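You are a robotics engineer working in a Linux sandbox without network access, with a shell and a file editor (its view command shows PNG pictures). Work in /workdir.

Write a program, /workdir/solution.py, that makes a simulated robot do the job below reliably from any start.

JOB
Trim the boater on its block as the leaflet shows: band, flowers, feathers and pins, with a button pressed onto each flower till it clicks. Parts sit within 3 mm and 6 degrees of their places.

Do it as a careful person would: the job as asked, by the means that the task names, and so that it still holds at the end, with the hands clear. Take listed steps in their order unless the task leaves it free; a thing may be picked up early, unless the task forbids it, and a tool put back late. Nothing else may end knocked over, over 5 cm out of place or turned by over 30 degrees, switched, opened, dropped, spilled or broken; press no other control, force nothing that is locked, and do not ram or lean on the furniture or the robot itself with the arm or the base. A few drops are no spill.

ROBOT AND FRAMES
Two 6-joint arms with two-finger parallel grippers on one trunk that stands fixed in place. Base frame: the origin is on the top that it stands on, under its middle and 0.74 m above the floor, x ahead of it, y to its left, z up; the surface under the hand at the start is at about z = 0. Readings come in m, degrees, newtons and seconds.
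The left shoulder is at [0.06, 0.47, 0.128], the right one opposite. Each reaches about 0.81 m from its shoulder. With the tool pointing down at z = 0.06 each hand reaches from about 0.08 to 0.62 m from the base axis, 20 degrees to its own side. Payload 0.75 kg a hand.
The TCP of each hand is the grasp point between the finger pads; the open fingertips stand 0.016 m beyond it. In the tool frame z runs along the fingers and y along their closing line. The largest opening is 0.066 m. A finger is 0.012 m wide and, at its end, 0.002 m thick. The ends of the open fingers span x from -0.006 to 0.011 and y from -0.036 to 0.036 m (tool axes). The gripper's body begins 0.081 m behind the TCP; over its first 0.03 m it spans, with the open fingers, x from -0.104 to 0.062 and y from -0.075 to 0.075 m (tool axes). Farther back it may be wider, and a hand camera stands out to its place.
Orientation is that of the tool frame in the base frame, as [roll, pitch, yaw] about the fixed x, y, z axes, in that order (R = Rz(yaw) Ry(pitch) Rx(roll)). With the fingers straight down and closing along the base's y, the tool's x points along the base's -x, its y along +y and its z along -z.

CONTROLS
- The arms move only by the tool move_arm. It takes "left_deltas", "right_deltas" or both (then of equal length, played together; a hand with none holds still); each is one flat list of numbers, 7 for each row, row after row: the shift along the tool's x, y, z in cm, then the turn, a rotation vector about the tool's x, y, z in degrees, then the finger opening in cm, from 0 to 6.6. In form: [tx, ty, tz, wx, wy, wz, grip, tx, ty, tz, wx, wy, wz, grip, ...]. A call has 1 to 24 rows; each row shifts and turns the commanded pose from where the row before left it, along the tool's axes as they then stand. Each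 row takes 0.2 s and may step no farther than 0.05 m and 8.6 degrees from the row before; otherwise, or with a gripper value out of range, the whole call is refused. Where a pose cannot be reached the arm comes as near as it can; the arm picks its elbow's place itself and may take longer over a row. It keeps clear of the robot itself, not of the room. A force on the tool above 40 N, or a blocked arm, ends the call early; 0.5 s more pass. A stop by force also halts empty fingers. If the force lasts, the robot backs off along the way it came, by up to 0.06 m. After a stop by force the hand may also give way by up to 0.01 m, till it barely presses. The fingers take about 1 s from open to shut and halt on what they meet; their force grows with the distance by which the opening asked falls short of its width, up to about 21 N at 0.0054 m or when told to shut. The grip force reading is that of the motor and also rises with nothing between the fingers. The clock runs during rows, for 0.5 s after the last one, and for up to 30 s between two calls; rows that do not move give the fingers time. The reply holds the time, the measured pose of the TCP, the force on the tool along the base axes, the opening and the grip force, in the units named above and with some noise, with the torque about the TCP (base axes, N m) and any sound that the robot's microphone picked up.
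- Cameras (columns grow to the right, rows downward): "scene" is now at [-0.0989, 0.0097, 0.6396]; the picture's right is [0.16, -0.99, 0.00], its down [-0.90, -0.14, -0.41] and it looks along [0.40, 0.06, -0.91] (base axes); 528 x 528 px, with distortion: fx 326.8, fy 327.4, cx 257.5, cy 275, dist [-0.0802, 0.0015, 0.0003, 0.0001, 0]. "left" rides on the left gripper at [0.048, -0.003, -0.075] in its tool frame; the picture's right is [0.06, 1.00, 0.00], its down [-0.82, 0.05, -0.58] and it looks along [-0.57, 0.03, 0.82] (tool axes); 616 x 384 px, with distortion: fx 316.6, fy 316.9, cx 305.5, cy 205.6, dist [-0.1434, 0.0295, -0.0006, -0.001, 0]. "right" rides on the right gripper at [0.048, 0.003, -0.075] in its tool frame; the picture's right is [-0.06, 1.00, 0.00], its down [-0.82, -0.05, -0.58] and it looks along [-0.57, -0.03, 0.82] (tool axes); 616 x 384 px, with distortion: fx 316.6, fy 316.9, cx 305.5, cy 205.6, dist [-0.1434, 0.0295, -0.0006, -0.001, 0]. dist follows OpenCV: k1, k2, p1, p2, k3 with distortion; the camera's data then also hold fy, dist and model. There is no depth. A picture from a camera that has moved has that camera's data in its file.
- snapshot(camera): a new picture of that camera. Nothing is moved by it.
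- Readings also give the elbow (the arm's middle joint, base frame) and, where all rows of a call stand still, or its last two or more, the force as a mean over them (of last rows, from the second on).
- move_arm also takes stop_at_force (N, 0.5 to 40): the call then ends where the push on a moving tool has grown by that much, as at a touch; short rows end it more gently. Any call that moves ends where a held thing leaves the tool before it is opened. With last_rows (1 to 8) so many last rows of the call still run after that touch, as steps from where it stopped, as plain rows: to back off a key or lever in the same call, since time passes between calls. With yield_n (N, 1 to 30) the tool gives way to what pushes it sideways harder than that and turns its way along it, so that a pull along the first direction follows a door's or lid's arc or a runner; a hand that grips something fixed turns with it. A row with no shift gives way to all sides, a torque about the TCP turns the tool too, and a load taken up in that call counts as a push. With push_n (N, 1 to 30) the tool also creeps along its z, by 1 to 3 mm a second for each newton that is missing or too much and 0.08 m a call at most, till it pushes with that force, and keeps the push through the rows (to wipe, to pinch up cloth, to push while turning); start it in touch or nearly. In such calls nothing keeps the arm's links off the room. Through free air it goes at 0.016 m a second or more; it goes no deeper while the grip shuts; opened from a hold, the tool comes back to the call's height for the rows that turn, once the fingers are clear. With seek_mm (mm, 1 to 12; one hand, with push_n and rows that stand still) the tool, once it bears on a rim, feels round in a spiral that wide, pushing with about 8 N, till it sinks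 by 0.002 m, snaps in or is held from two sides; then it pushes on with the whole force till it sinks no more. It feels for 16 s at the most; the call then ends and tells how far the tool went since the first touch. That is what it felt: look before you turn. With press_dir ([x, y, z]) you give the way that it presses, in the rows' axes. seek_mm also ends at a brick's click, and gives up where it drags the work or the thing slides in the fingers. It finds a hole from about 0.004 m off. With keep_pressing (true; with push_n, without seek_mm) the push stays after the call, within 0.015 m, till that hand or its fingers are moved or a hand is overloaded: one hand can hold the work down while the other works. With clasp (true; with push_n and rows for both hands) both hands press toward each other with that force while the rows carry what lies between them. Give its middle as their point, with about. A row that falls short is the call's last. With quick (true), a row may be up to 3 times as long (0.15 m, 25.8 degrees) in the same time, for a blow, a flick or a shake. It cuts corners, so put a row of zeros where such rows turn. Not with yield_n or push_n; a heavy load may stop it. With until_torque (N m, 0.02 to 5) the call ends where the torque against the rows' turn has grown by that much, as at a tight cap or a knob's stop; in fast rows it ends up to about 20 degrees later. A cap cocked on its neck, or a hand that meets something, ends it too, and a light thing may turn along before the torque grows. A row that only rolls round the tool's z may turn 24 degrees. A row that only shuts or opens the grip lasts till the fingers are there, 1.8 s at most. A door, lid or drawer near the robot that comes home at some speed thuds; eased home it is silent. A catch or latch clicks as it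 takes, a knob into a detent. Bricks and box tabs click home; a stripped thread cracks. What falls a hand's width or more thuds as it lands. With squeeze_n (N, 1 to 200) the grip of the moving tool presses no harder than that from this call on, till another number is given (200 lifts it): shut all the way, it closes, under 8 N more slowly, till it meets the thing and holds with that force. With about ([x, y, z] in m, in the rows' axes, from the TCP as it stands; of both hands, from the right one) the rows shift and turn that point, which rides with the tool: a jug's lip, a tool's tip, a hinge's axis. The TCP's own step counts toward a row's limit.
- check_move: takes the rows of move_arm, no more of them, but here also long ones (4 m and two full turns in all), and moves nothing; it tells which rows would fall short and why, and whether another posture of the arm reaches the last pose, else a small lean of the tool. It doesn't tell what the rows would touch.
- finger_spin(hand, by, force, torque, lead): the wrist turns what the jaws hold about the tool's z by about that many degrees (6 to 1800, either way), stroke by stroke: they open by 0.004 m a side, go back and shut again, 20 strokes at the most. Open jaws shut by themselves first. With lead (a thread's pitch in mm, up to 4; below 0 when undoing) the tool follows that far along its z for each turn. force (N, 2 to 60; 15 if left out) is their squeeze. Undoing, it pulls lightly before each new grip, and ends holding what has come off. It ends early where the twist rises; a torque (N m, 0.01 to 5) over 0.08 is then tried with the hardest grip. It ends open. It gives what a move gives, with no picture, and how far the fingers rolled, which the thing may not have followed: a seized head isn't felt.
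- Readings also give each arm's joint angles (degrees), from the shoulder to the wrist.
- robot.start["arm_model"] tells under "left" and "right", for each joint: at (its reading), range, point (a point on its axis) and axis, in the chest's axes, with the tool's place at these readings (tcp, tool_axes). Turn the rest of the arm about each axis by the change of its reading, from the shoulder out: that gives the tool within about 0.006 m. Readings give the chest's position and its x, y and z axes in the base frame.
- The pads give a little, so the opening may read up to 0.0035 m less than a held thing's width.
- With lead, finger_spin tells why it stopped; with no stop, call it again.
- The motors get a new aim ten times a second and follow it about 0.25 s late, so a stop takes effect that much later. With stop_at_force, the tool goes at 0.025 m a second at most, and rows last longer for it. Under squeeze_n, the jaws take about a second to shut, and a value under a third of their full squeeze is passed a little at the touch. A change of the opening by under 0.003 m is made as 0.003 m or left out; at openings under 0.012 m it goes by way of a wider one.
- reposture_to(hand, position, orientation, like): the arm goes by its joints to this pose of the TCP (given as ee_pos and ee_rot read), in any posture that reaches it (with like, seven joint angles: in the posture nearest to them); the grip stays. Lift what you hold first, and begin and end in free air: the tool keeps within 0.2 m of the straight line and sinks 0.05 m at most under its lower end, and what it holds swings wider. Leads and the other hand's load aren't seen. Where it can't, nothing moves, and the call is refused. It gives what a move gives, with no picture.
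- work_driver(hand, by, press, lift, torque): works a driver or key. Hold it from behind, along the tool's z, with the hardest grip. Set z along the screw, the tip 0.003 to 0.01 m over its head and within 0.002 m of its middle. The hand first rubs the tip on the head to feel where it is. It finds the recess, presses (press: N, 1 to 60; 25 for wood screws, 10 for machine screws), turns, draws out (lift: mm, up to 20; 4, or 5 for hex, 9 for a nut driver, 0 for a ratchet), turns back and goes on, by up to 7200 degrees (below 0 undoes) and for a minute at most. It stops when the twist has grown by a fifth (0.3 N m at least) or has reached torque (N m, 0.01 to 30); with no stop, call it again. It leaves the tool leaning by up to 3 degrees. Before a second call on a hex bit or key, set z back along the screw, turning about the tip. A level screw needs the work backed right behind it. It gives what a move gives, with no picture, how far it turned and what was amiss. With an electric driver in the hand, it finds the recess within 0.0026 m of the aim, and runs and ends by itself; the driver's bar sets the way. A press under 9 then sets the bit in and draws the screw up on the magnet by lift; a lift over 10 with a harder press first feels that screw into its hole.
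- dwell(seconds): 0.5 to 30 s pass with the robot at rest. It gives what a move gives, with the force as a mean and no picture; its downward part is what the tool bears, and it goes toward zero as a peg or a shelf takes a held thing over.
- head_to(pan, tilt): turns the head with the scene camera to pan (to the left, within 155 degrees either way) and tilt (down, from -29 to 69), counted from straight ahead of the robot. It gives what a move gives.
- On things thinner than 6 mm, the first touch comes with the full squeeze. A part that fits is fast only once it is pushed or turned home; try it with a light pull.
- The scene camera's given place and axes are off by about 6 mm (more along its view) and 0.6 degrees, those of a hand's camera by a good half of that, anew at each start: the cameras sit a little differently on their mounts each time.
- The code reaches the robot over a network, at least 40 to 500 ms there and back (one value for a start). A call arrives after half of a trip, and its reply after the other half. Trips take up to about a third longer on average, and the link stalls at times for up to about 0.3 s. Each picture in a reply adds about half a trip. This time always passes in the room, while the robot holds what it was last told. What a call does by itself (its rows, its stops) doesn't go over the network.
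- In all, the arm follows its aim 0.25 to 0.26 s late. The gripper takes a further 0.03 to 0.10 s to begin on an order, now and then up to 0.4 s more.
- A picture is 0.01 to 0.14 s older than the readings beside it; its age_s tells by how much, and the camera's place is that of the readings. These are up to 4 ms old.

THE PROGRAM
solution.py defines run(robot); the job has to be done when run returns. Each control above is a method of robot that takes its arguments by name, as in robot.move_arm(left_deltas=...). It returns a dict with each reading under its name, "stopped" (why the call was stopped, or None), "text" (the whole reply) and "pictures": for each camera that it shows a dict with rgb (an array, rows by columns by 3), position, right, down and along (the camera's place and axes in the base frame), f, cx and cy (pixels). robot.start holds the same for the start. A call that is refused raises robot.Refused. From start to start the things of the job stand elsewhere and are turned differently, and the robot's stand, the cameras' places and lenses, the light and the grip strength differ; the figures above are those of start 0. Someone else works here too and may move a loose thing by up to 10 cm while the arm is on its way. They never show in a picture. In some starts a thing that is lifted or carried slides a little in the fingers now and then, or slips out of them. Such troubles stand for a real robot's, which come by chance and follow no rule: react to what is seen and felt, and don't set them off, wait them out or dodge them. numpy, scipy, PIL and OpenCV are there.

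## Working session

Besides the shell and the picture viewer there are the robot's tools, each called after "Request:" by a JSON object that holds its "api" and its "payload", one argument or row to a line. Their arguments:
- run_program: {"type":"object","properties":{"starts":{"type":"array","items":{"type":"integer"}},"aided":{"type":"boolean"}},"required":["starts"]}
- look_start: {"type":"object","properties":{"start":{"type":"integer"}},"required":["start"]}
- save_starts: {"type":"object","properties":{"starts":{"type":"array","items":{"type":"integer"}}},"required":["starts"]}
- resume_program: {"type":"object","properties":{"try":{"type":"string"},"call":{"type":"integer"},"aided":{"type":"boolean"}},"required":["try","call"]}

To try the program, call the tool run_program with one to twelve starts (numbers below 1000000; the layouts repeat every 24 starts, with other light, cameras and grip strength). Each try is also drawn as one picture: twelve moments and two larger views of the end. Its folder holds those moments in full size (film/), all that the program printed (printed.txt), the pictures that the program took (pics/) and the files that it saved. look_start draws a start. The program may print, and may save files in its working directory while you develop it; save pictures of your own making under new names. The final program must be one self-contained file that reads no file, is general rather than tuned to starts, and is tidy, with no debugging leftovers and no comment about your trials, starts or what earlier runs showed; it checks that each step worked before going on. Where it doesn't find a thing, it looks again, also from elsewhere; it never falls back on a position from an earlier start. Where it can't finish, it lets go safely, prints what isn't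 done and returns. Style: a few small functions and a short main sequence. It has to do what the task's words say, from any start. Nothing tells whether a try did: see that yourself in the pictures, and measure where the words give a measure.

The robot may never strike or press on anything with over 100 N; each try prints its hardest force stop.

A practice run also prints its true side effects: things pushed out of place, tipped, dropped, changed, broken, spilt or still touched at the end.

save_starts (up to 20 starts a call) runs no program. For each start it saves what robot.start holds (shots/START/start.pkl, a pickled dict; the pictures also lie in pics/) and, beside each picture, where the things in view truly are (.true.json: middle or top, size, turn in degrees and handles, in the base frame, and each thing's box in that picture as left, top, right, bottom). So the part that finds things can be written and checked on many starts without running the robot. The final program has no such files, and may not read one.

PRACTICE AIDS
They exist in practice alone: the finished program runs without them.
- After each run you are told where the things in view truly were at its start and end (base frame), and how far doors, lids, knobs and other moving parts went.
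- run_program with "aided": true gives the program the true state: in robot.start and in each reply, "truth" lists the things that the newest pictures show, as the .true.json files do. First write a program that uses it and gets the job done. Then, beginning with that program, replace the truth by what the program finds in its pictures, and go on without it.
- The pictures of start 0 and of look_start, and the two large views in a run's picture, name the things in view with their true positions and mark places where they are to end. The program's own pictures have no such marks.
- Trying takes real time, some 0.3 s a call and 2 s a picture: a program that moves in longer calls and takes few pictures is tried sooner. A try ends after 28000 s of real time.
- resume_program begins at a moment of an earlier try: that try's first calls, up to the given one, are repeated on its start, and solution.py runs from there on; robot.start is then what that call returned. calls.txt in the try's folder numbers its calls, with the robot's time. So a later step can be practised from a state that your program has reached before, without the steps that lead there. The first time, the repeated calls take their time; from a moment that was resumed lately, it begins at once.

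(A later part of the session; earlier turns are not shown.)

Request:
{"api": "run_program", "payload": {
  "starts": [220,221,222,223,224,225,226,227],
  "aided": true
}}

```text
start 220: the program ran to its end; ended at 2809 s after 1246 calls; force stops 1, the hardest at 40 N; side effects: none; picture: runs/040_start220/film.png
truly, at the start (base frame, m): navy hat band middle [0.267, 0.457, 0.013], turned -96.0 degrees; green feather middle [0.432, 0.48, 0.07], turned -97.0 degrees; pearl hat pin middle [0.419, 0.38, 0.038], turned -97.0 degrees; purple feather middle [0.426, 0.43, 0.07], turned -97.0 degrees; pearl hat pin middle [0.413, 0.331, 0.038], turned -97.0 degrees; red felt flower middle [0.244, -0.065, 0.006], turned -100.0 degrees; yellow felt flower middle [0.45, -0.211, 0.006], turned 55.0 degrees; pink felt flower middle [0.152, 0.139, 0.006], turned -103.0 degrees; blue felt flower middle [0.345, -0.08, 0.006], turned 159.0 degrees; gilt press button middle [0.417, -0.134, 0.007], turned 50.0 degrees; gilt press button middle [0.466, -0.035, 0.007], turned 17.0 degrees; gilt press button middle [0.342, -0.167, 0.007], turned 67.0 degrees; gilt press button middle [0.283, -0.165, 0.007], turned -9.0 degrees; plain boater middle [0.342, 0.12, 0.055], turned -90.0 degrees; leaflet middle [0.599, -0.107, 0.133], turned -88.0 degrees; short brim piece middle [0.34, -0.29, 0.012], turned 90.0 degrees
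truly, at the end (base frame, m): navy hat band middle [0.343, 0.115, 0.038], turned -88.0 degrees; green feather middle [0.327, 0.025, 0.093], turned 0.0 degrees; pearl hat pin middle [0.358, 0.213, 0.061], turned -118.0 degrees; purple feather middle [0.364, 0.027, 0.093], turned -3.0 degrees; pearl hat pin middle [0.213, 0.278, 0.006], turned -6.0 degrees; red felt flower middle [0.28, 0.208, 0.031], turned 30.0 degrees; yellow felt flower middle [0.246, 0.152, 0.031], turned -149.0 degrees; pink felt flower middle [0.247, 0.084, 0.031], turned -86.0 degrees; blue felt flower middle [0.283, 0.031, 0.031], turned 151.0 degrees; gilt press button middle [0.283, 0.03, 0.044], turned 66.0 degrees; gilt press button middle [0.247, 0.084, 0.044], turned -170.0 degrees; gilt press button middle [0.28, 0.208, 0.044], turned 131.0 degrees; gilt press button middle [0.246, 0.153, 0.044], turned 154.0 degrees; short brim piece middle [0.34, -0.45, 0.012], turned 90.0 degrees; long brim piece middle [0.34, -0.53, 0.012], turned 0.0 degrees; long brim piece middle [0.34, -0.37, 0.012], turned 0.0 degrees
[39] SPILT band; trying again
[218] SPILT pink flower; trying again
[229] the pink flower is not where it was; trying again
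[259] the fingers missed the pink flower; trying again
[261] the left arm was stopped: a pose was out of reach; trying again
[263] the left arm was stopped: a pose was out of reach; trying again
[265] the left arm was stopped: a pose was out of reach; trying again
[267] the left arm was stopped: a pose was out of reach; trying again
[269] the left arm was stopped: a pose was out of reach; trying again
[269] FAILED pink flower
[449] SPILT yellow flower's button; trying again
[661] SPILT pink flower's button; trying again
[674] the pink flower's button is not where it was; trying again
[816] there is no way to take the blue flower's button; trying again
[951] SPILT second pin; trying again
[962] there is no way to take the second pin; trying again
[971] there is no way to take the second pin; trying again
[982] the second pin is not where it was; trying again
[993] there is no way to take the second pin; trying again
[1004] there is no way to take the second pin; trying again
[1030] the fingers missed the second pin; trying again
[1040] there is no way to take the second pin; trying again
[1040] FAILED second pin
[1246] hat yaw 1 | bba 1,-1,0 y1 t0 | rfl 0,1,0 y-1 t0 | yfl 0,-1,0 y0 t0 | pfl 0,-0,0 y3 t0 | bfl 0,0,0 y0 t0 | rbu 0,1,0 y0 t0 | ybu 0,0,0 y0 t0 | pbu 0,-0,0 y0 t0 | bbu 0,-1,0 y0 t0 | fpi -1,-2,-0 y0 t0 | spi 37,-1,-0 y0 t0 BAD | gfe 2,-2,0 y-1 t0 | pfe 1,-0,0 y-4 t0
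[1246] calls 1246 pictures 283 time 2808.8 cpu 834 MB 748

start 221: the program ran to its end; ended at 2774 s after 1243 calls; force stops 1, the hardest at 40 N; side effects: none; picture: runs/040_start221/film.png
truly, at the start (base frame, m): navy hat band middle [0.146, 0.231, 0.013], turned 163.0 degrees; green feather middle [0.365, 0.338, 0.07], turned -92.0 degrees; pearl hat pin middle [0.361, 0.238, 0.038], turned -92.0 degrees; purple feather middle [0.364, 0.288, 0.07], turned -92.0 degrees; pearl hat pin middle [0.359, 0.188, 0.038], turned -92.0 degrees; red felt flower middle [0.076, -0.186, 0.006], turned 145.0 degrees; yellow felt flower middle [0.27, -0.364, 0.006], turned 85.0 degrees; pink felt flower middle [0.316, -0.256, 0.006], turned 61.0 degrees; blue felt flower middle [0.122, -0.349, 0.006], turned 109.0 degrees; gilt press button middle [0.197, -0.212, 0.007], turned -17.0 degrees; gilt press button middle [0.394, -0.231, 0.007], turned -145.0 degrees; gilt press button middle [0.242, -0.205, 0.007], turned 99.0 degrees; gilt press button middle [0.151, -0.205, 0.007], turned -12.0 degrees; plain boater middle [0.292, -0.03, 0.055], turned -90.0 degrees; leaflet middle [0.543, -0.256, 0.133], turned -93.0 degrees; feather holder middle [0.361, 0.263, 0.014], turned -92.0 degrees
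truly, at the end (base frame, m): navy hat band middle [0.293, -0.036, 0.038], turned -86.0 degrees; green feather middle [0.28, -0.126, 0.093], turned 3.0 degrees; pearl hat pin middle [0.306, 0.064, 0.061], turned -118.0 degrees; purple feather middle [0.318, -0.123, 0.093], turned 3.0 degrees; pearl hat pin middle [0.165, 0.033, 0.006], turned -168.0 degrees; red felt flower middle [0.213, 0.043, 0.031], turned -139.0 degrees; yellow felt flower middle [0.194, 0.0, 0.031], turned 33.0 degrees; pink felt flower middle [0.197, -0.069, 0.031], turned 150.0 degrees; blue felt flower middle [0.235, -0.121, 0.031], turned -87.0 degrees; gilt press button middle [0.228, 0.056, 0.044], turned 22.0 degrees; gilt press button middle [0.198, -0.069, 0.044], turned -82.0 degrees; gilt press button middle [0.195, 0.0, 0.044], turned -170.0 degrees; gilt press button middle [0.235, -0.122, 0.044], turned -8.0 degrees; long brim piece middle [0.29, -0.52, 0.012], turned 0.0 degrees; short brim piece middle [0.29, -0.44, 0.012], turned 90.0 degrees; short brim piece middle [0.29, -0.6, 0.012], turned 90.0 degrees
[40] SPILT band; trying again
[159] the red flower is not where it was; trying again
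[206] the red flower is not where it was; trying again
[278] SPILT yellow flower; trying again
[519] the right arm was stopped: stopped in row 3 (right hand): the force on the tool passed its limit at 40 N (the readings are from after the stop); the commanded pose is now the measured one; trying again
[529] the red flower is not where it was; trying again
[560] the red flower has slipped; trying again
[575] the red flower is not where it was; trying again
[604] the left arm was stopped: stopped in row 3 (left hand): the held thing left the tool; the commanded pose is now the measured one; trying again
[606] the left arm was stopped: stopped in row 7 (left hand): the held thing left the tool; the commanded pose is now the measured one; trying again
[613] the red flower is not where it was; trying again
[613] FAILED red flower's button
[929] SPILT second pin; trying again
[941] the second pin is not where it was; trying again
[957] the second pin is not where it was; trying again
[974] there is no way to take the second pin; trying again
[1010] the fingers missed the second pin; trying again
[1028] the second pin is not where it was; trying again
[1051] the fingers missed the second pin; trying again
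[1062] the second pin is not where it was; trying again
[1062] FAILED second pin
[1243] hat yaw 2 | bba 1,-2,0 y2 t0 | rfl -15,-13,0 y9 t1 BAD | yfl -1,-1,0 y1 t0 | pfl -1,-1,0 y-2 t0 | bfl 0,-1,0 y1 t0 | rbu -0,-0,0 y0 t0 | ybu -0,-1,0 y0 t0 | pbu 0,-1,0 y0 t0 | bbu 0,-2,0 y0 t0 | fpi -2,-1,-0 y0 t0 | spi 36,0,-0 y0 t0 BAD | gfe 4,-2,0 y1 t0 BAD | pfe 4,-1,0 y1 t0 BAD
[1243] calls 1243 pictures 283 time 2773.7 cpu 723 MB 703

start 222: the program ran to its end; ended at 2819 s after 1141 calls; force stops 0; side effects: none; picture: runs/040_start222/film.png
truly, at the start (base frame, m): navy hat band middle [0.154, 0.247, 0.013], turned -105.0 degrees; green feather middle [0.423, 0.39, 0.07], turned -104.0 degrees; pearl hat pin middle [0.398, 0.293, 0.038], turned -104.0 degrees; purple feather middle [0.412, 0.341, 0.07], turned -104.0 degrees; pearl hat pin middle [0.386, 0.244, 0.038], turned -104.0 degrees; red felt flower middle [0.191, -0.293, 0.006], turned 3.0 degrees; yellow felt flower middle [0.349, -0.273, 0.006], turned -50.0 degrees; pink felt flower middle [0.178, 0.005, 0.006], turned -106.0 degrees; blue felt flower middle [0.414, -0.166, 0.006], turned -84.0 degrees; gilt press button middle [0.153, -0.139, 0.007], turned -160.0 degrees; gilt press button middle [0.453, -0.389, 0.007], turned -32.0 degrees; gilt press button middle [0.279, -0.21, 0.007], turned -179.0 degrees; gilt press button middle [0.365, -0.373, 0.007], turned 104.0 degrees; plain boater middle [0.342, -0.03, 0.055], turned -90.0 degrees; leaflet middle [0.586, -0.219, 0.133], turned -90.0 degrees; short brim piece middle [0.34, -0.44, 0.012], turned 90.0 degrees
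truly, at the end (base frame, m): navy hat band middle [0.343, -0.035, 0.038], turned -89.0 degrees; green feather middle [0.325, -0.124, 0.093], turned 4.0 degrees; pearl hat pin middle [0.36, 0.063, 0.061], turned -121.0 degrees; purple feather middle [0.363, -0.123, 0.093], turned 0.0 degrees; pearl hat pin middle [0.322, 0.063, 0.061], turned -121.0 degrees; red felt flower middle [0.281, 0.057, 0.031], turned -91.0 degrees; yellow felt flower middle [0.246, 0.003, 0.031], turned -90.0 degrees; pink felt flower middle [0.247, -0.066, 0.031], turned -30.0 degrees; blue felt flower middle [0.282, -0.12, 0.031], turned 91.0 degrees; gilt press button middle [0.314, -0.117, 0.032], turned 75.0 degrees; gilt press button middle [0.453, -0.389, 0.007], turned -32.0 degrees; gilt press button middle [0.281, 0.058, 0.044], turned -28.0 degrees; gilt press button middle [0.246, 0.003, 0.044], turned -165.0 degrees; long brim piece middle [0.34, -0.52, 0.012], turned 0.0 degrees; short brim piece middle [0.34, -0.44, 0.012], turned 90.0 degrees; short brim piece middle [0.34, -0.6, 0.012], turned 90.0 degrees
[153] SPILT yellow flower; trying again
[260] SPILT blue flower; trying again
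[622] SPILT pink flower's button; trying again
[636] there is no way to take the pink flower's button; trying again
[649] there is no way to take the pink flower's button; trying again
[662] there is no way to take the pink flower's button; trying again
[675] there is no way to take the pink flower's button; trying again
[688] the pink flower's button is not where it was; trying again
[701] there is no way to take the pink flower's button; trying again
[714] there is no way to take the pink flower's button; trying again
[714] FAILED pink flower's button
[728] there is no way to take the blue flower's button; trying again
[741] there is no way to take the blue flower's button; trying again
[754] there is no way to take the blue flower's button; trying again
[767] the blue flower's button is not where it was; trying again
[780] the blue flower's button is not where it was; trying again
[793] the blue flower's button is not where it was; trying again
[806] there is no way to take the blue flower's button; trying again
[818] there is no way to take the blue flower's button; trying again
[818] FAILED blue flower's button
[935] SPILT green feather; trying again
[1035] the purple feather is not where it was; trying again
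[1141] hat yaw 1 | bba -0,-1,0 y0 t0 | rfl 0,-0,0 y-2 t0 | yfl -1,0,0 y-1 t0 | pfl -1,-0,0 y-1 t0 | bfl -2,-1,0 y0 t0 | rbu 0,1,0 y0 t0 | ybu -1,0,0 y0 t0 | pbu 205,-323,-37 y0 t0 BAD | fpi -0,-2,-0 y0 t0 | spi -0,-1,-0 y0 t0 | gfe -1,-1,0 y3 t0 | pfe -1,-0,0 y-1 t0
[1141] calls 1141 pictures 277 time 2818.7 cpu 891 MB 620

start 223: the program ran to its end; ended at 2304 s after 1019 calls; force stops 0; side effects: none; picture: runs/040_start223/film.png
truly, at the start (base frame, m): navy hat band middle [0.212, 0.291, 0.013], turned 95.0 degrees; green feather middle [0.39, 0.434, 0.07], turned -86.0 degrees; pearl hat pin middle [0.396, 0.334, 0.038], turned -86.0 degrees; purple feather middle [0.394, 0.384, 0.07], turned -86.0 degrees; pearl hat pin middle [0.399, 0.284, 0.038], turned -86.0 degrees; red felt flower middle [0.09, -0.207, 0.006], turned -154.0 degrees; yellow felt flower middle [0.395, -0.247, 0.006], turned 3.0 degrees; pink felt flower middle [0.172, -0.228, 0.006], turned -72.0 degrees; blue felt flower middle [0.13, 0.015, 0.006], turned -39.0 degrees; gilt press button middle [0.458, -0.218, 0.007], turned -130.0 degrees; gilt press button middle [0.12, -0.098, 0.007], turned 81.0 degrees; gilt press button middle [0.457, -0.354, 0.007], turned -103.0 degrees; gilt press button middle [0.159, -0.064, 0.007], turned -108.0 degrees; plain boater middle [0.342, 0.02, 0.055], turned -90.0 degrees; feather holder middle [0.394, 0.359, 0.014], turned -86.0 degrees; leaflet middle [0.576, 0.31, 0.133], turned 90.0 degrees
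truly, at the end (base frame, m): navy hat band middle [0.343, 0.016, 0.038], turned -90.0 degrees; green feather middle [0.324, -0.073, 0.093], turned -1.0 degrees; pearl hat pin middle [0.259, 0.044, 0.039], turned -36.0 degrees; purple feather middle [0.362, -0.073, 0.093], turned 1.0 degrees; pearl hat pin middle [0.323, 0.114, 0.061], turned -116.0 degrees; red felt flower middle [0.283, 0.109, 0.031], turned 150.0 degrees; yellow felt flower middle [0.246, 0.056, 0.031], turned 89.0 degrees; pink felt flower middle [0.246, -0.013, 0.031], turned -31.0 degrees; blue felt flower middle [0.281, -0.068, 0.031], turned -31.0 degrees; gilt press button middle [0.281, -0.068, 0.044], turned -159.0 degrees; gilt press button middle [0.282, 0.11, 0.044], turned 110.0 degrees; gilt press button middle [0.246, -0.013, 0.044], turned -15.0 degrees; gilt press button middle [0.247, 0.055, 0.044], turned -138.0 degrees; long brim piece middle [0.34, -0.47, 0.012], turned 0.0 degrees; short brim piece middle [0.34, -0.55, 0.012], turned 90.0 degrees; short brim piece middle [0.34, -0.39, 0.012], turned 90.0 degrees
[39] SPILT band; trying again
[42] the left arm was stopped: stopped in row 5 (left hand): the held thing left the tool; the commanded pose is now the measured one; trying again
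[121] SPILT red flower; trying again
[264] SPILT pink flower; trying again
[326] the pink flower is not where it was; trying again
[413] SPILT blue flower; trying again
[732] SPILT first pin; trying again
[746] the first pin is not where it was; trying again
[757] the first pin is not where it was; trying again
[768] there is no way to take the first pin; trying again
[779] there is no way to take the first pin; trying again
[790] there is no way to take the first pin; trying again
[803] the first pin is not where it was; trying again
[815] there is no way to take the first pin; trying again
[815] FAILED first pin
[1019] hat yaw 0 | bba 1,-1,0 y0 t0 | rfl 2,-0,0 y0 t0 | yfl -0,1,0 y-1 t0 | pfl -0,0,0 y-1 t0 | bfl -0,-1,0 y-1 t0 | rbu 1,1,0 y0 t0 | ybu 1,-0,0 y0 t0 | pbu -0,0,0 y0 t0 | bbu -0,-1,0 y0 t0 | fpi -102,-72,-22 y0 t87 BAD | spi 0,-2,-0 y0 t0 | gfe 1,-1,0 y-1 t0 | pfe 1,-1,0 y1 t0
[1019] calls 1019 pictures 230 time 2303.9 cpu 654 MB 374

start 224: the program ran to its end; ended at 2794 s after 1240 calls; force stops 0; side effects: none; picture: runs/040_start224/film.png
truly, at the start (base frame, m): navy hat band middle [0.234, 0.303, 0.013], turned -178.0 degrees; green feather middle [0.435, 0.479, 0.07], turned -91.0 degrees; pearl hat pin middle [0.432, 0.379, 0.038], turned -91.0 degrees; purple feather middle [0.434, 0.429, 0.07], turned -91.0 degrees; pearl hat pin middle [0.431, 0.329, 0.038], turned -91.0 degrees; red felt flower middle [0.151, 0.044, 0.006], turned -127.0 degrees; yellow felt flower middle [0.116, -0.21, 0.006], turned 134.0 degrees; pink felt flower middle [0.194, -0.261, 0.006], turned 4.0 degrees; blue felt flower middle [0.107, -0.095, 0.006], turned -87.0 degrees; gilt press button middle [0.466, -0.246, 0.007], turned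 -162.0 degrees; gilt press button middle [0.245, -0.133, 0.007], turned -64.0 degrees; gilt press button middle [0.375, -0.089, 0.007], turned -58.0 degrees; gilt press button middle [0.293, -0.145, 0.007], turned 130.0 degrees; plain boater middle [0.342, 0.07, 0.055], turned -90.0 degrees; leaflet middle [0.592, -0.115, 0.133], turned -90.0 degrees; short brim piece middle [0.34, -0.34, 0.012], turned 90.0 degrees
truly, at the end (base frame, m): navy hat band middle [0.342, 0.065, 0.038], turned -89.0 degrees; green feather middle [0.325, -0.024, 0.093], turned 0.0 degrees; pearl hat pin middle [0.359, 0.165, 0.061], turned -58.0 degrees; purple feather middle [0.363, -0.023, 0.093], turned 2.0 degrees; pearl hat pin middle [0.322, 0.163, 0.061], turned 157.0 degrees; red felt flower middle [0.28, 0.158, 0.031], turned -28.0 degrees; yellow felt flower middle [0.244, 0.103, 0.031], turned -148.0 degrees; pink felt flower middle [0.246, 0.034, 0.031], turned 29.0 degrees; blue felt flower middle [0.283, -0.02, 0.031], turned -87.0 degrees; gilt press button middle [0.282, -0.019, 0.044], turned -92.0 degrees; gilt press button middle [0.246, 0.035, 0.044], turned -85.0 degrees; gilt press button middle [0.279, 0.158, 0.044], turned 3.0 degrees; gilt press button middle [0.245, 0.103, 0.044], turned 101.0 degrees; short brim piece middle [0.34, -0.5, 0.012], turned 90.0 degrees; long brim piece middle [0.34, -0.42, 0.012], turned 0.0 degrees; long brim piece middle [0.34, -0.58, 0.012], turned 0.0 degrees
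[192] SPILT pink flower; trying again
[259] SPILT blue flower; trying again
[483] SPILT pink flower's button; trying again
[716] SPILT second pin; trying again
[777] the second pin is not where it was; trying again
[787] there is no way to take the second pin; trying again
[796] the second pin is not where it was; trying again
[814] the second pin is not where it was; trying again
[1240] hat yaw 1 | bba -0,-2,0 y0 t0 | rfl 0,-0,0 y1 t0 | yfl -2,-1,0 y1 t0 | pfl -1,-1,0 y-2 t0 | bfl 0,-2,0 y2 t0 | rbu -1,-0,0 y0 t0 | ybu -1,-1,0 y0 t0 | pbu -1,-0,0 y0 t0 | bbu -1,-1,0 y0 t0 | fpi -0,-1,-0 y0 t0 | spi 1,-2,-0 y0 t0 | gfe 0,-2,0 y-1 t0 | pfe 0,-1,0 y1 t0
[1240] calls 1240 pictures 269 time 2793.3 cpu 624 MB 711

start 225: the program ran to its end; ended at 1777 s after 854 calls; force stops 0; side effects: none; picture: runs/040_start225/film.png
truly, at the start (base frame, m): navy hat band middle [0.197, 0.276, 0.013], turned 138.0 degrees; green feather middle [0.375, 0.366, 0.07], turned -69.0 degrees; pearl hat pin middle [0.41, 0.272, 0.038], turned -69.0 degrees; purple feather middle [0.393, 0.319, 0.07], turned -69.0 degrees; pearl hat pin middle [0.428, 0.226, 0.038], turned -69.0 degrees; red felt flower middle [0.214, -0.352, 0.006], turned 145.0 degrees; yellow felt flower middle [0.386, -0.289, 0.006], turned -163.0 degrees; pink felt flower middle [0.299, -0.239, 0.006], turned 135.0 degrees; blue felt flower middle [0.248, -0.15, 0.006], turned -70.0 degrees; gilt press button middle [0.421, -0.349, 0.007], turned 7.0 degrees; gilt press button middle [0.1, -0.175, 0.007], turned -59.0 degrees; gilt press button middle [0.129, -0.335, 0.007], turned 10.0 degrees; gilt press button middle [0.285, -0.354, 0.007], turned 25.0 degrees; plain boater middle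 [0.342, -0.03, 0.055], turned -90.0 degrees; leaflet middle [0.584, -0.182, 0.133], turned -90.0 degrees; short brim piece middle [0.34, -0.44, 0.012], turned 90.0 degrees
truly, at the end (base frame, m): navy hat band middle [0.343, -0.035, 0.038], turned -90.0 degrees; green feather middle [0.323, -0.124, 0.093], turned -2.0 degrees; pearl hat pin middle [0.363, 0.063, 0.061], turned -93.0 degrees; purple feather middle [0.361, -0.124, 0.093], turned 0.0 degrees; pearl hat pin middle [0.324, 0.063, 0.061], turned 3.0 degrees; red felt flower middle [0.282, 0.059, 0.031], turned 88.0 degrees; yellow felt flower middle [0.247, 0.004, 0.031], turned 150.0 degrees; pink felt flower middle [0.246, -0.064, 0.031], turned -89.0 degrees; blue felt flower middle [0.282, -0.118, 0.031], turned 149.0 degrees; gilt press button middle [0.282, 0.059, 0.044], turned -173.0 degrees; gilt press button middle [0.282, -0.118, 0.044], turned -30.0 degrees; gilt press button middle [0.247, 0.005, 0.044], turned 160.0 degrees; gilt press button middle [0.247, -0.064, 0.044], turned 80.0 degrees; long brim piece middle [0.34, -0.52, 0.012], turned 0.0 degrees; short brim piece middle [0.34, -0.44, 0.012], turned 90.0 degrees; short brim piece middle [0.34, -0.6, 0.012], turned 90.0 degrees
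[120] SPILT red flower; trying again
[194] SPILT yellow flower; trying again
[255] SPILT pink flower; trying again
[263] the pink flower is not where it was; trying again
[321] SPILT blue flower; trying again
[324] the right arm was stopped: a pose was out of reach; trying again
[854] hat yaw 0 | bba 0,-1,0 y0 t0 | rfl -0,1,0 y-2 t0 | yfl -0,-0,0 y0 t0 | pfl -1,0,0 y1 t0 | bfl -0,0,0 y-1 t0 | rbu -0,1,0 y0 t0 | ybu -0,1,0 y0 t0 | pbu -0,0,0 y0 t0 | bbu -0,0,0 y0 t0 | fpi 1,-2,-0 y0 t0 | spi 0,-2,-0 y0 t0 | gfe -1,-1,0 y-2 t0 | pfe -1,-1,0 y0 t0
[854] calls 854 pictures 188 time 1776.6 cpu 345 MB 627

start 226: the program ran to its end; ended at 1572 s after 793 calls; force stops 0; side effects: none; picture: runs/040_start226/film.png
truly, at the start (base frame, m): navy hat band middle [0.308, 0.282, 0.013], turned 93.0 degrees; green feather middle [0.432, 0.385, 0.07], turned -90.0 degrees; pearl hat pin middle [0.43, 0.285, 0.038], turned -90.0 degrees; purple feather middle [0.432, 0.335, 0.07], turned -90.0 degrees; pearl hat pin middle [0.43, 0.235, 0.038], turned -90.0 degrees; red felt flower middle [0.167, -0.116, 0.006], turned 0.0 degrees; yellow felt flower middle [0.199, -0.275, 0.006], turned -161.0 degrees; pink felt flower middle [0.431, -0.189, 0.006], turned 13.0 degrees; blue felt flower middle [0.404, -0.279, 0.006], turned -47.0 degrees; gilt press button middle [0.248, -0.213, 0.007], turned 77.0 degrees; gilt press button middle [0.41, -0.126, 0.007], turned -71.0 degrees; gilt press button middle [0.296, -0.25, 0.007], turned 126.0 degrees; gilt press button middle [0.066, -0.047, 0.007], turned -31.0 degrees; plain boater middle [0.342, 0.02, 0.055], turned -90.0 degrees; leaflet middle [0.597, -0.131, 0.133], turned -89.0 degrees; feather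 holder middle [0.43, 0.31, 0.014], turned -90.0 degrees
truly, at the end (base frame, m): navy hat band middle [0.343, 0.015, 0.038], turned -90.0 degrees; green feather middle [0.323, -0.073, 0.093], turned -1.0 degrees; pearl hat pin middle [0.362, 0.114, 0.061], turned -121.0 degrees; purple feather middle [0.361, -0.073, 0.093], turned -2.0 degrees; pearl hat pin middle [0.325, 0.115, 0.061], turned -91.0 degrees; red felt flower middle [0.283, 0.109, 0.031], turned 30.0 degrees; yellow felt flower middle [0.247, 0.055, 0.031], turned -94.0 degrees; pink felt flower middle [0.246, -0.014, 0.031], turned 89.0 degrees; blue felt flower middle [0.281, -0.069, 0.031], turned 31.0 degrees; gilt press button middle [0.247, 0.055, 0.044], turned 17.0 degrees; gilt press button middle [0.246, -0.014, 0.044], turned 106.0 degrees; gilt press button middle [0.283, 0.109, 0.044], turned -143.0 degrees; gilt press button middle [0.281, -0.068, 0.044], turned -74.0 degrees; long brim piece middle [0.34, -0.47, 0.012], turned 0.0 degrees; short brim piece middle [0.34, -0.55, 0.012], turned 90.0 degrees; short brim piece middle [0.34, -0.39, 0.012], turned 90.0 degrees
[22] the band is not where it was; trying again
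[380] SPILT pink flower's button; trying again
[793] hat yaw -1 | bba 0,-1,0 y1 t0 | rfl -1,-0,0 y1 t0 | yfl -1,-1,0 y-3 t0 | pfl -1,-1,0 y0 t0 | bfl 0,-2,0 y2 t0 | rbu -1,-0,0 y0 t0 | ybu -1,-1,0 y0 t0 | pbu -1,-1,0 y0 t0 | bbu 0,-1,0 y0 t0 | fpi -2,-0,-0 y0 t0 | spi -1,0,-0 y0 t0 | gfe 1,-0,0 y0 t0 | pfe 1,0,0 y-1 t0
[793] calls 793 pictures 170 time 1571.9 cpu 206 MB 658

start 227: the program ran to its end; ended at 5148 s after 1889 calls; force stops 0; side effects: none; picture: runs/040_start227/film.png
truly, at the start (base frame, m): navy hat band middle [0.102, 0.274, 0.013], turned -138.0 degrees; green feather middle [0.377, 0.338, 0.07], turned -89.0 degrees; pearl hat pin middle [0.377, 0.238, 0.038], turned -89.0 degrees; purple feather middle [0.378, 0.288, 0.07], turned -89.0 degrees; pearl hat pin middle [0.377, 0.188, 0.038], turned -89.0 degrees; red felt flower middle [0.145, -0.322, 0.006], turned 37.0 degrees; yellow felt flower middle [0.195, -0.182, 0.006], turned -157.0 degrees; pink felt flower middle [0.327, -0.263, 0.006], turned -76.0 degrees; blue felt flower middle [0.344, -0.346, 0.006], turned 23.0 degrees; gilt press button middle [0.318, -0.169, 0.007], turned 140.0 degrees; gilt press button middle [0.413, -0.305, 0.007], turned -137.0 degrees; gilt press button middle [0.408, -0.252, 0.007], turned 12.0 degrees; gilt press button middle [0.406, -0.421, 0.007], turned -116.0 degrees; plain boater middle [0.292, -0.03, 0.055], turned -90.0 degrees; leaflet middle [0.548, -0.206, 0.133], turned -91.0 degrees; feather holder middle [0.376, 0.263, 0.014], turned -89.0 degrees
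truly, at the end (base frame, m): navy hat band middle [0.293, -0.034, 0.038], turned -91.0 degrees; green feather middle [0.273, -0.122, 0.093], turned -3.0 degrees; pearl hat pin middle [0.313, 0.064, 0.061], turned -121.0 degrees; purple feather middle [0.086, -0.133, 0.004], turned -28.0 degrees; pearl hat pin middle [0.275, 0.065, 0.061], turned -96.0 degrees; red felt flower middle [0.232, 0.059, 0.031], turned 150.0 degrees; yellow felt flower middle [0.197, 0.005, 0.031], turned -91.0 degrees; pink felt flower middle [0.196, -0.063, 0.031], turned 91.0 degrees; blue felt flower middle [0.23, -0.118, 0.031], turned 89.0 degrees; gilt press button middle [0.196, -0.063, 0.044], turned 156.0 degrees; gilt press button middle [0.233, 0.059, 0.044], turned -110.0 degrees; gilt press button middle [0.287, -0.128, 0.054], turned 140.0 degrees; gilt press button middle [0.406, -0.421, 0.007], turned -116.0 degrees; long brim piece middle [0.29, -0.52, 0.012], turned 0.0 degrees; short brim piece middle [0.29, -0.44, 0.012], turned 90.0 degrees; short brim piece middle [0.29, -0.6, 0.012], turned 90.0 degrees
[116] SPILT red flower; trying again
[181] SPILT yellow flower; trying again
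[231] the pink flower is not where it was; trying again
[252] SPILT pink flower; trying again
[427] SPILT yellow flower's button; trying again
[444] the yellow flower's button is not where it was; trying again
[461] there is no way to take the yellow flower's button; trying again
[479] the yellow flower's button is not where it was; trying again
[496] the yellow flower's button is not where it was; trying again
[509] the yellow flower's button is not where it was; trying again
[522] the yellow flower's button is not where it was; trying again
[535] the yellow flower's button is not where it was; trying again
[535] FAILED yellow flower's button
[644] the blue flower's button is not where it was; trying again
[660] the blue flower's button is not where it was; trying again
[676] the blue flower's button is not where it was; trying again
[692] the blue flower's button is not where it was; trying again
[708] the blue flower's button is not where it was; trying again
[724] the blue flower's button is not where it was; trying again
[740] the blue flower's button is not where it was; trying again
[756] the blue flower's button is not where it was; trying again
[756] FAILED blue flower's button
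[928] SPILT purple feather; trying again
[1369] FAILED purple feather
[1745] the fingers missed the purple feather; trying again
[1886] FAILED purple feather
[1889] hat yaw -1 | bba 1,0,0 y0 t0 | rfl -1,-0,0 y1 t0 | yfl 0,-1,0 y0 t0 | pfl 0,-0,0 y2 t0 | bfl 0,-1,0 y0 t0 | rbu 0,-0,0 y0 t0 | ybu 209,-427,-37 y0 t0 BAD | pbu 0,-0,0 y0 t0 | fpi 0,-0,-0 y0 t0 | spi 0,0,-0 y0 t0 | gfe 2,1,0 y-2 t0 | pfe -223,-10,-88 y-27 t96 BAD
[1889] calls 1889 pictures 409 time 5147.5 cpu 3402 MB 675
```

```bash
cd /workdir; cat dev/lg.sh; bash dev/lg.sh 040_start220 225 290 230; echo; bash dev/lg.sh 040_start221 125 250 200
```

```text
#!/bin/bash
# run from to [width]
awk -F'[][]' -v a=$2 -v b=$3 '$2>=a&&$2<=b' /workdir/runs/$1/log.txt | sed -E 's/ 0\.[0-4][0-9]\(0\.0\)/ ./g; s/ +/ /g; s/\[ /[/g; s/flower.s //' | cut -c1-${4:-190}
[229] rest 1.00(0.8) 0.88(0.3) 0.88(0.1) 0.70(0.4) . pink flower [235.3 78.5 24.3] yaw 5.8 tilt 0.3 TRUE [226. 78. 87.] -82.0 30 off [0. -0. 0. 0. -0. -24.]
[229] PRINT the pink flower is not where it was; trying again
[233] survey hath(331,112) holh(413,398) eas0(664,402) eas1(488,-116) eas2(477,-555) pinf(184,78) bluf(334,-85) redb(329,-171) yelb(271,-170) pinb(407,-139) blub(454,-39)
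[233] patch 1 [178. 76. 25.]
[233] trace pink flower [186.9 78.5 0. ] yaw 5.8 tilt 0.3 TRUE [226. 78. 87.] -82.0 30
[244] patch 3 [184. 78. 10.]
[244] recognised 0.75 [181.7 78.8 11.6] tilt 177
[244] EXAMINED pink flower [181.7 78.8 11.6] yaw -105.8 tilt 177.4 TRUE [226. 78. 87.] -82.0 30
[244] GRIP pink flower left 13 36.4
[246] first l 1.00(0.3) 0.84(0.5) 0.75(0.1) 0.88(0.2) 0.93(2.2) pink flower [181.6 78.3 13.7] yaw -105.8 tilt 179.5 TRUE [226. 78. 87.] -82.0 30
[246] GRIP pink flower left 11 31.2
[249] first l 1.00(1.4) . . 0.84(0.4) 0.93(1.9) pink flower [182. 78.1 12.1] yaw -105.9 tilt 179.0 TRUE [226. 78. 87.] -82.0 30
[249] GRIP pink flower left 11 32.6
[251] glance l 0.99(0.6) . . . 0.92(0.3) pink flower [181.9 77.9 12.2] yaw -105.9 tilt 179.1 TRUE [226. 78. 87.] -82.0 30
[255] descend left 0.5 [-0.2 -0.8 -0.8 -0.3 0. -0.1] [1.6, -14.5, -3.3]
[257] !! move_arm stopped in row 2 (left hand): the force on the tool passed its limit at 40 N (the readings
[259] PRINT the fingers missed the pink flower; trying again
[260] !! move_arm left hand out of reach, approached as far as the arm can: row 14 (row 14: joint 5 at its end (1 is at the shoulder); short by 0.007 m and 0.0 degrees)
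[261] PRINT the left arm was stopped: a pose was out of reach; trying again
[262] !! move_arm left hand out of reach, approached as far as the arm can: row 4 (row 4: joint 5 at its end (1 is at the shoulder); short by 0.006 m and 0.0 degrees)
[263] PRINT the left arm was stopped: a pose was out of reach; trying again
[264] !! move_arm left hand out of reach, approached as far as the arm can: row 3 (row 3: joint 5 at its end (1 is at the shoulder); short by 0.004 m and 0.0 degrees)
[265] PRINT the left arm was stopped: a pose was out of reach; trying again
[266] !! move_arm left hand out of reach, approached as far as the arm can: row 3 (row 3: joint 5 at its end (1 is at the shoulder); short by 0.006 m and 1.0 degrees)
[267] PRINT the left arm was stopped: a pose was out of reach; trying again
[268] !! move_arm left hand out of reach, approached as far as the arm can: row 3 (row 3: joint 5 at its end (1 is at the shoulder); short by 0.007 m and 0.0 degrees)
[269] PRINT the left arm was stopped: a pose was out of reach; trying again
[269] PRINT FAILED pink flower
[271] GRIP blue flower right 0 3.3
[274] colour blue flower red 0.00 yellow 0.00 pink 0.00 blue 1.00
[274] first r 0.91(5.6) . . . 0.95(4.2) . blue flower [330.9 -86.5 0.1] yaw 38.8 tilt 0.0 TRUE [345. -80. 6.] 159.0 0
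[274] GRIP blue flower right 0 2.8
[276] glance r 1.00(1.2) . . . 0.98(0.7) blue flower [330.9 -86.4 0.2] yaw 38.8 tilt 0.0 TRUE [345. -80. 6.] 159.0 0
[282] descend left -1.1 [-0.6 -0.2 1.2 0.2 0.2 0.1] [1.6, 1.9, 2.3]
[283] closed 42.0 [-0.7 0. 1.4 0.2 -0.1 0.1]
[286] hold r 0.96(0.8) . . . 0.85(0.6) blue flower [329.9 -88.7 65.6] yaw 38.3 tilt 0.6 TRUE [344. -81. 71.] 159.0 0 | in hand [-0.2 0.1 1.4 0.7 -0.9 -0. ] w42.0
[288] hold r 0.93(1.2) . . 0.86(2.3) 0.83(0.4) blue flower [274.6 23.5 75.3] yaw 30.7 tilt 1.3 TRUE [285. 29. 82.] 151.0 1 | in hand [-0.2 0. 1.3 0.2 -1.8 0.1] w42.0

[126] descend left -1.6 [0.2 0.1 1.7 -0.1 -0.1 -0.1] [0.7, -1.4, 3.4]
[127] hold l 1.00(0.4) 0.97(0.3) band [284.5 -23.8 97.2] yaw -90.1 tilt 0.3 TRUE [292. -34. 111.] -90.0 0 | in hand [0.4 0.1 0.3 0.7 0.1 -0.1] w47.9
[129] descend left 1.0 [0. -0.1 -0.9 -0. -0.1 0.2] [0.4, -0.6, 3.2]
[130] hold l 1.00(0.0) 0.98(0.3) band [284.3 -23.9 92.9] yaw -90.4 tilt 0.3 TRUE [292. -34. 107.] -90.0 0 | in hand [0.4 0.1 0.2 0.7 0.2 -0.1] w47.9
[138] descend left 1.5 [0.3 0.5 -1.5 -0. 0. -0.2] [0.6, -1.1, 2.5]
[139] hold l 1.00(0.6) 0.95(0.2) band [285.5 -23.7 48.7] yaw -90.0 tilt 0.2 TRUE [293. -33. 62.] -90.0 0 | in hand [0.5 0.2 0.4 0.7 0.1 -0. ] w47.9
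[142] descend left 0.4 [0.2 0. -0.5 0.2 0. -0.1] [1.0, -0.7, 2.4]
[143] hold l 1.00(0.1) 0.92(0.3) band [285.1 -23.9 33.1] yaw -90.1 tilt 0.5 TRUE [293. -34. 46.] -90.0 0 | in hand [0.5 -0. 0.2 0.6 0.2 -0.1] w47.9
[145] descend left -0.2 [-0.2 0.5 -0.1 0.2 0.1 0.3] [0.7, -0.7, 2.9]
[146] hold l 1.00(0.3) 0.92(0.1) band [284.9 -24.1 27.3] yaw -90.5 tilt 0.5 TRUE [292. -34. 41.] -91.0 0 | in hand [0.4 -0. 0.4 0.6 0.2 -0.1] w47.9
[151] rest 1.00(0.8) 0.96(0.6) band [284.2 -23.7 24.9] yaw -90.5 tilt 0.3 TRUE [292. -33. 38.] -91.0 0 off [-0.3 -0.5 0. -0.1 -0.2 -0.4]
[151] let go hat [292. -30. 55.] -90.0 0 band [292. -33. 38.] -91.0 0
[151] GRIP red flower right 0 3.7
[155] colour red flower red 1.00 yellow 0.00 pink 0.08 blue 0.00
[155] first r 1.00(3.1) 0.94(0.3) 0.99(1.2) 0.97(1.0) red flower [68.6 -178.2 0.1] yaw 25.3 tilt 0.0 TRUE [76. -186. 6.] 145.0 0
[155] GRIP red flower right 0 3.1
[157] glance r . . . red flower [68.6 -178.2 0.1] yaw 25.3 tilt 0.0 TRUE [111. -141. 6.] 147.0 0
[159] PRINT the red flower is not where it was; trying again
[162] survey hath(283,-23) holh? eas0(617,266) eas1(435,-243) eas2(429,-670) redf(103,-134) yelf(263,-356) pinf(309,-249) bluf(114,-341) redb(187,-203) yelb(233,-197) pinb(384,-222) blub(142,-196)
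[162] GRIP red flower right 0 3.7
[164] colour red flower red 1.00 yellow 0.00 pink 0.08 blue 0.00
[164] first r 1.00(0.7) 0.94(0.3) 0.99(0.6) 1.00(1.0) red flower [103.3 -133.9 0.1] yaw 26.6 tilt 0.0 TRUE [111. -141. 6.] 147.0 0
[164] GRIP red flower right 0 3.6
[166] glance r 1.00(0.9) . 0.94(0.4) red flower [103.4 -133.9 0.2] yaw 26.6 tilt 0.1 TRUE [111. -141. 6.] 147.0 0
[171] descend left 0.2 [-0. -0.5 -0.2 0.1 0. 0.2] [-0.2, -0.1, 1.9]
[172] closed 40.1 [-0. -0. -0.1 -0. -0. 0.2]
[175] hold r 1.00(0.4) . 0.90(0.3) red flower [103.5 -133. 69.4] yaw 87.2 tilt 1.4 TRUE [111. -139. 75.] 147.0 0 | in hand [0.2 0. -0.1 0.9 -0.4 0.6] w39.8
[177] hold r 1.00(1.6) 0.76(0.8) 0.92(0.3) red flower [225.7 65.7 74.3] yaw 149.3 tilt 0.3 TRUE [233. 60. 79.] -151.0 1 | in hand [0.3 0. -0.1 0.7 -0.7 0.5] w39.8
[181] descend left -4.2 [1. 0.4 4.2 0.1 0. 0.2] [2.3, 4.5, -1.4]
[182] hold r 1.00(0.4) 0.84(0.3) 0.88(0.2) red flower [224.2 64.7 51.6] yaw 149.7 tilt 0.4 TRUE [232. 59. 56.] -150.0 1 | in hand [0.3 0. -0.1 0.7 -0.6 0.6] w39.8
[185] descend left 0.3 [-0. 0.2 -0.3 0.3 -0.1 0. ] [-1.5, -3.0, -1.2]
[186] hold r 1.00(0.3) 0.84(0.1) 0.89(0.3) red flower [223.7 65.6 49.2] yaw 149.7 tilt 0.8 TRUE [231. 59. 53.] -150.0 1 | in hand [0.3 0. -0.2 0.6 -0.6 0.6] w39.8
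[190] descend left 1.1 [0.3 0.6 -1.1 0.3 -0. 0. ] [-0.2, -2.3, 2.5]
[191] hold r 0.99(0.7) 0.88(1.7) 0.88(0.3) red flower [223.7 65.2 35.6] yaw 149.3 tilt 2.2 TRUE [232. 58. 40.] -150.0 2 | in hand [0.4 -0.2 -0. -0.9 0.6 0.2] w39.8
[195] rest 0.96(1.0) 0.98(0.8) . red flower [224.1 66.2 25.6] yaw 17.3 tilt 0.5 TRUE [221. 54. 31.] -151.0 0 off [-0. -0. 0. -0. 0. -12.]
[195] let go hat [292. -29. 55.] -91.0 0 band [292. -34. 38.] -92.0 0
[202] rest 0.94(2.2) 0.91(0.5) . red flower [225.9 66.8 25.2] yaw 4.9 tilt 0.5 TRUE [206. 47. 31.] -146.0 0 off [0. 0. 0. 0. 0. -24.]
[204] rest 0.84(0.6) 0.87(0.4) . red flower [225.9 66.7 25.1] yaw 40.8 tilt 0.4 TRUE [206. 47. 31.] -146.0 0 off [0. 0. 0. 0. -0. 12.]
[206] rest 0.93(0.4) 0.92(0.5) . red flower [225.9 66.5 25.2] yaw 52.8 tilt 0.4 TRUE [206. 47. 31.] -146.0 0 off [-0. 0. 0. 0. -0. 24.]
[206] PRINT the red flower is not where it was; trying again
[209] survey hath(284,-23) holh? eas0(617,266) eas1(434,-243) eas2(428,-670) redf? yelf(262,-356) pinf(309,-249) bluf(114,-340) redb(187,-203) yelb(233,-197) pinb(384,-222) blub(141,-196)
[209] patch 1 [198. 54. 25.]
[209] trace red flower [195.6 53.6 25. ] yaw 52.8 tilt 0.4 TRUE [206. 47. 31.] -146.0 0
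[219] patch 3 [198. 54. 30.]
[219] recognised 0.94 [197.5 54.6 25.5] tilt 0
[219] EXAMINED red flower [197.5 54.6 25.5] yaw 34.1 tilt 0.1 TRUE [206. 47. 31.] -146.0 0
[219] GRIP red flower left 0 7.0
[224] first l 0.99(0.5) 1.00(0.2) 0.97(2.0) red flower [198.6 53.8 27. ] yaw 34.3 tilt 0.7 TRUE [206. 47. 31.] -146.0 0
[224] GRIP red flower left 1 5.9
[227] first l 0.99(0.3) 0.87(0.1) 0.96(1.8) red flower [198.1 54. 25.2] yaw 34.2 tilt 0.7 TRUE [206. 47. 31.] -146.0 0
[227] GRIP red flower left 2 8.3
[229] first l 0.98(0.2) 0.91(0.0) 0.98(0.1) red flower [198.1 54. 25.2] yaw 34.2 tilt 0.6 TRUE [206. 47. 31.] -146.0 0
[231] glance l 0.98(0.5) 0.88(0.1) 0.88(0.2) red flower [198. 54.1 25.2] yaw 34.2 tilt 0.5 TRUE [206. 47. 31.] -146.0 0
[238] descend left 0.0 [-0.2 -0.3 0.1 -0.2 0.6 0. ] [0.6, -1.4, 0.7]
[239] closed 41.1 [0.5 -0.1 0.2 -0.7 -0.7 0.2]
[242] hold l 0.99(0.5) 0.72(0.2) 0.93(0.6) red flower [166.1 73.5 83.9] yaw -26.1 tilt 1.5 TRUE [174. 67. 89.] -146.0 1 | in hand [0.5 -0.1 -0.1 -0.5 -1.2 -0.1] w42.5
[244] hold l 1.00(0.4) 0.87(0.6) 0.93(0.2) red flower [225.9 67.7 79.2] yaw -31.0 tilt 0.9 TRUE [234. 61. 84.] -151.0 1 | in hand [0.5 -0.1 -0.1 -0.4 -1.3 -0.1] w42.5
[247] descend left 0.2 [-0.1 0.9 -0.2 -0.1 -0.1 -0.4] [0.2, -1.0, 3.8]
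[248] hold l 0.94(0.2) 0.81(0.1) 0.93(0.2) red flower [226.7 67.6 55.6] yaw -30.7 tilt 0.2 TRUE [235. 61. 61.] -151.0 1 | in hand [0.6 -0.1 -0.1 -0.5 -1.3 0. ] w42.5
[250] descend left 0.9 [-0.4 0.1 -0.8 0.3 0.2 0. ] [-0.4, -0.9, 3.1]
```

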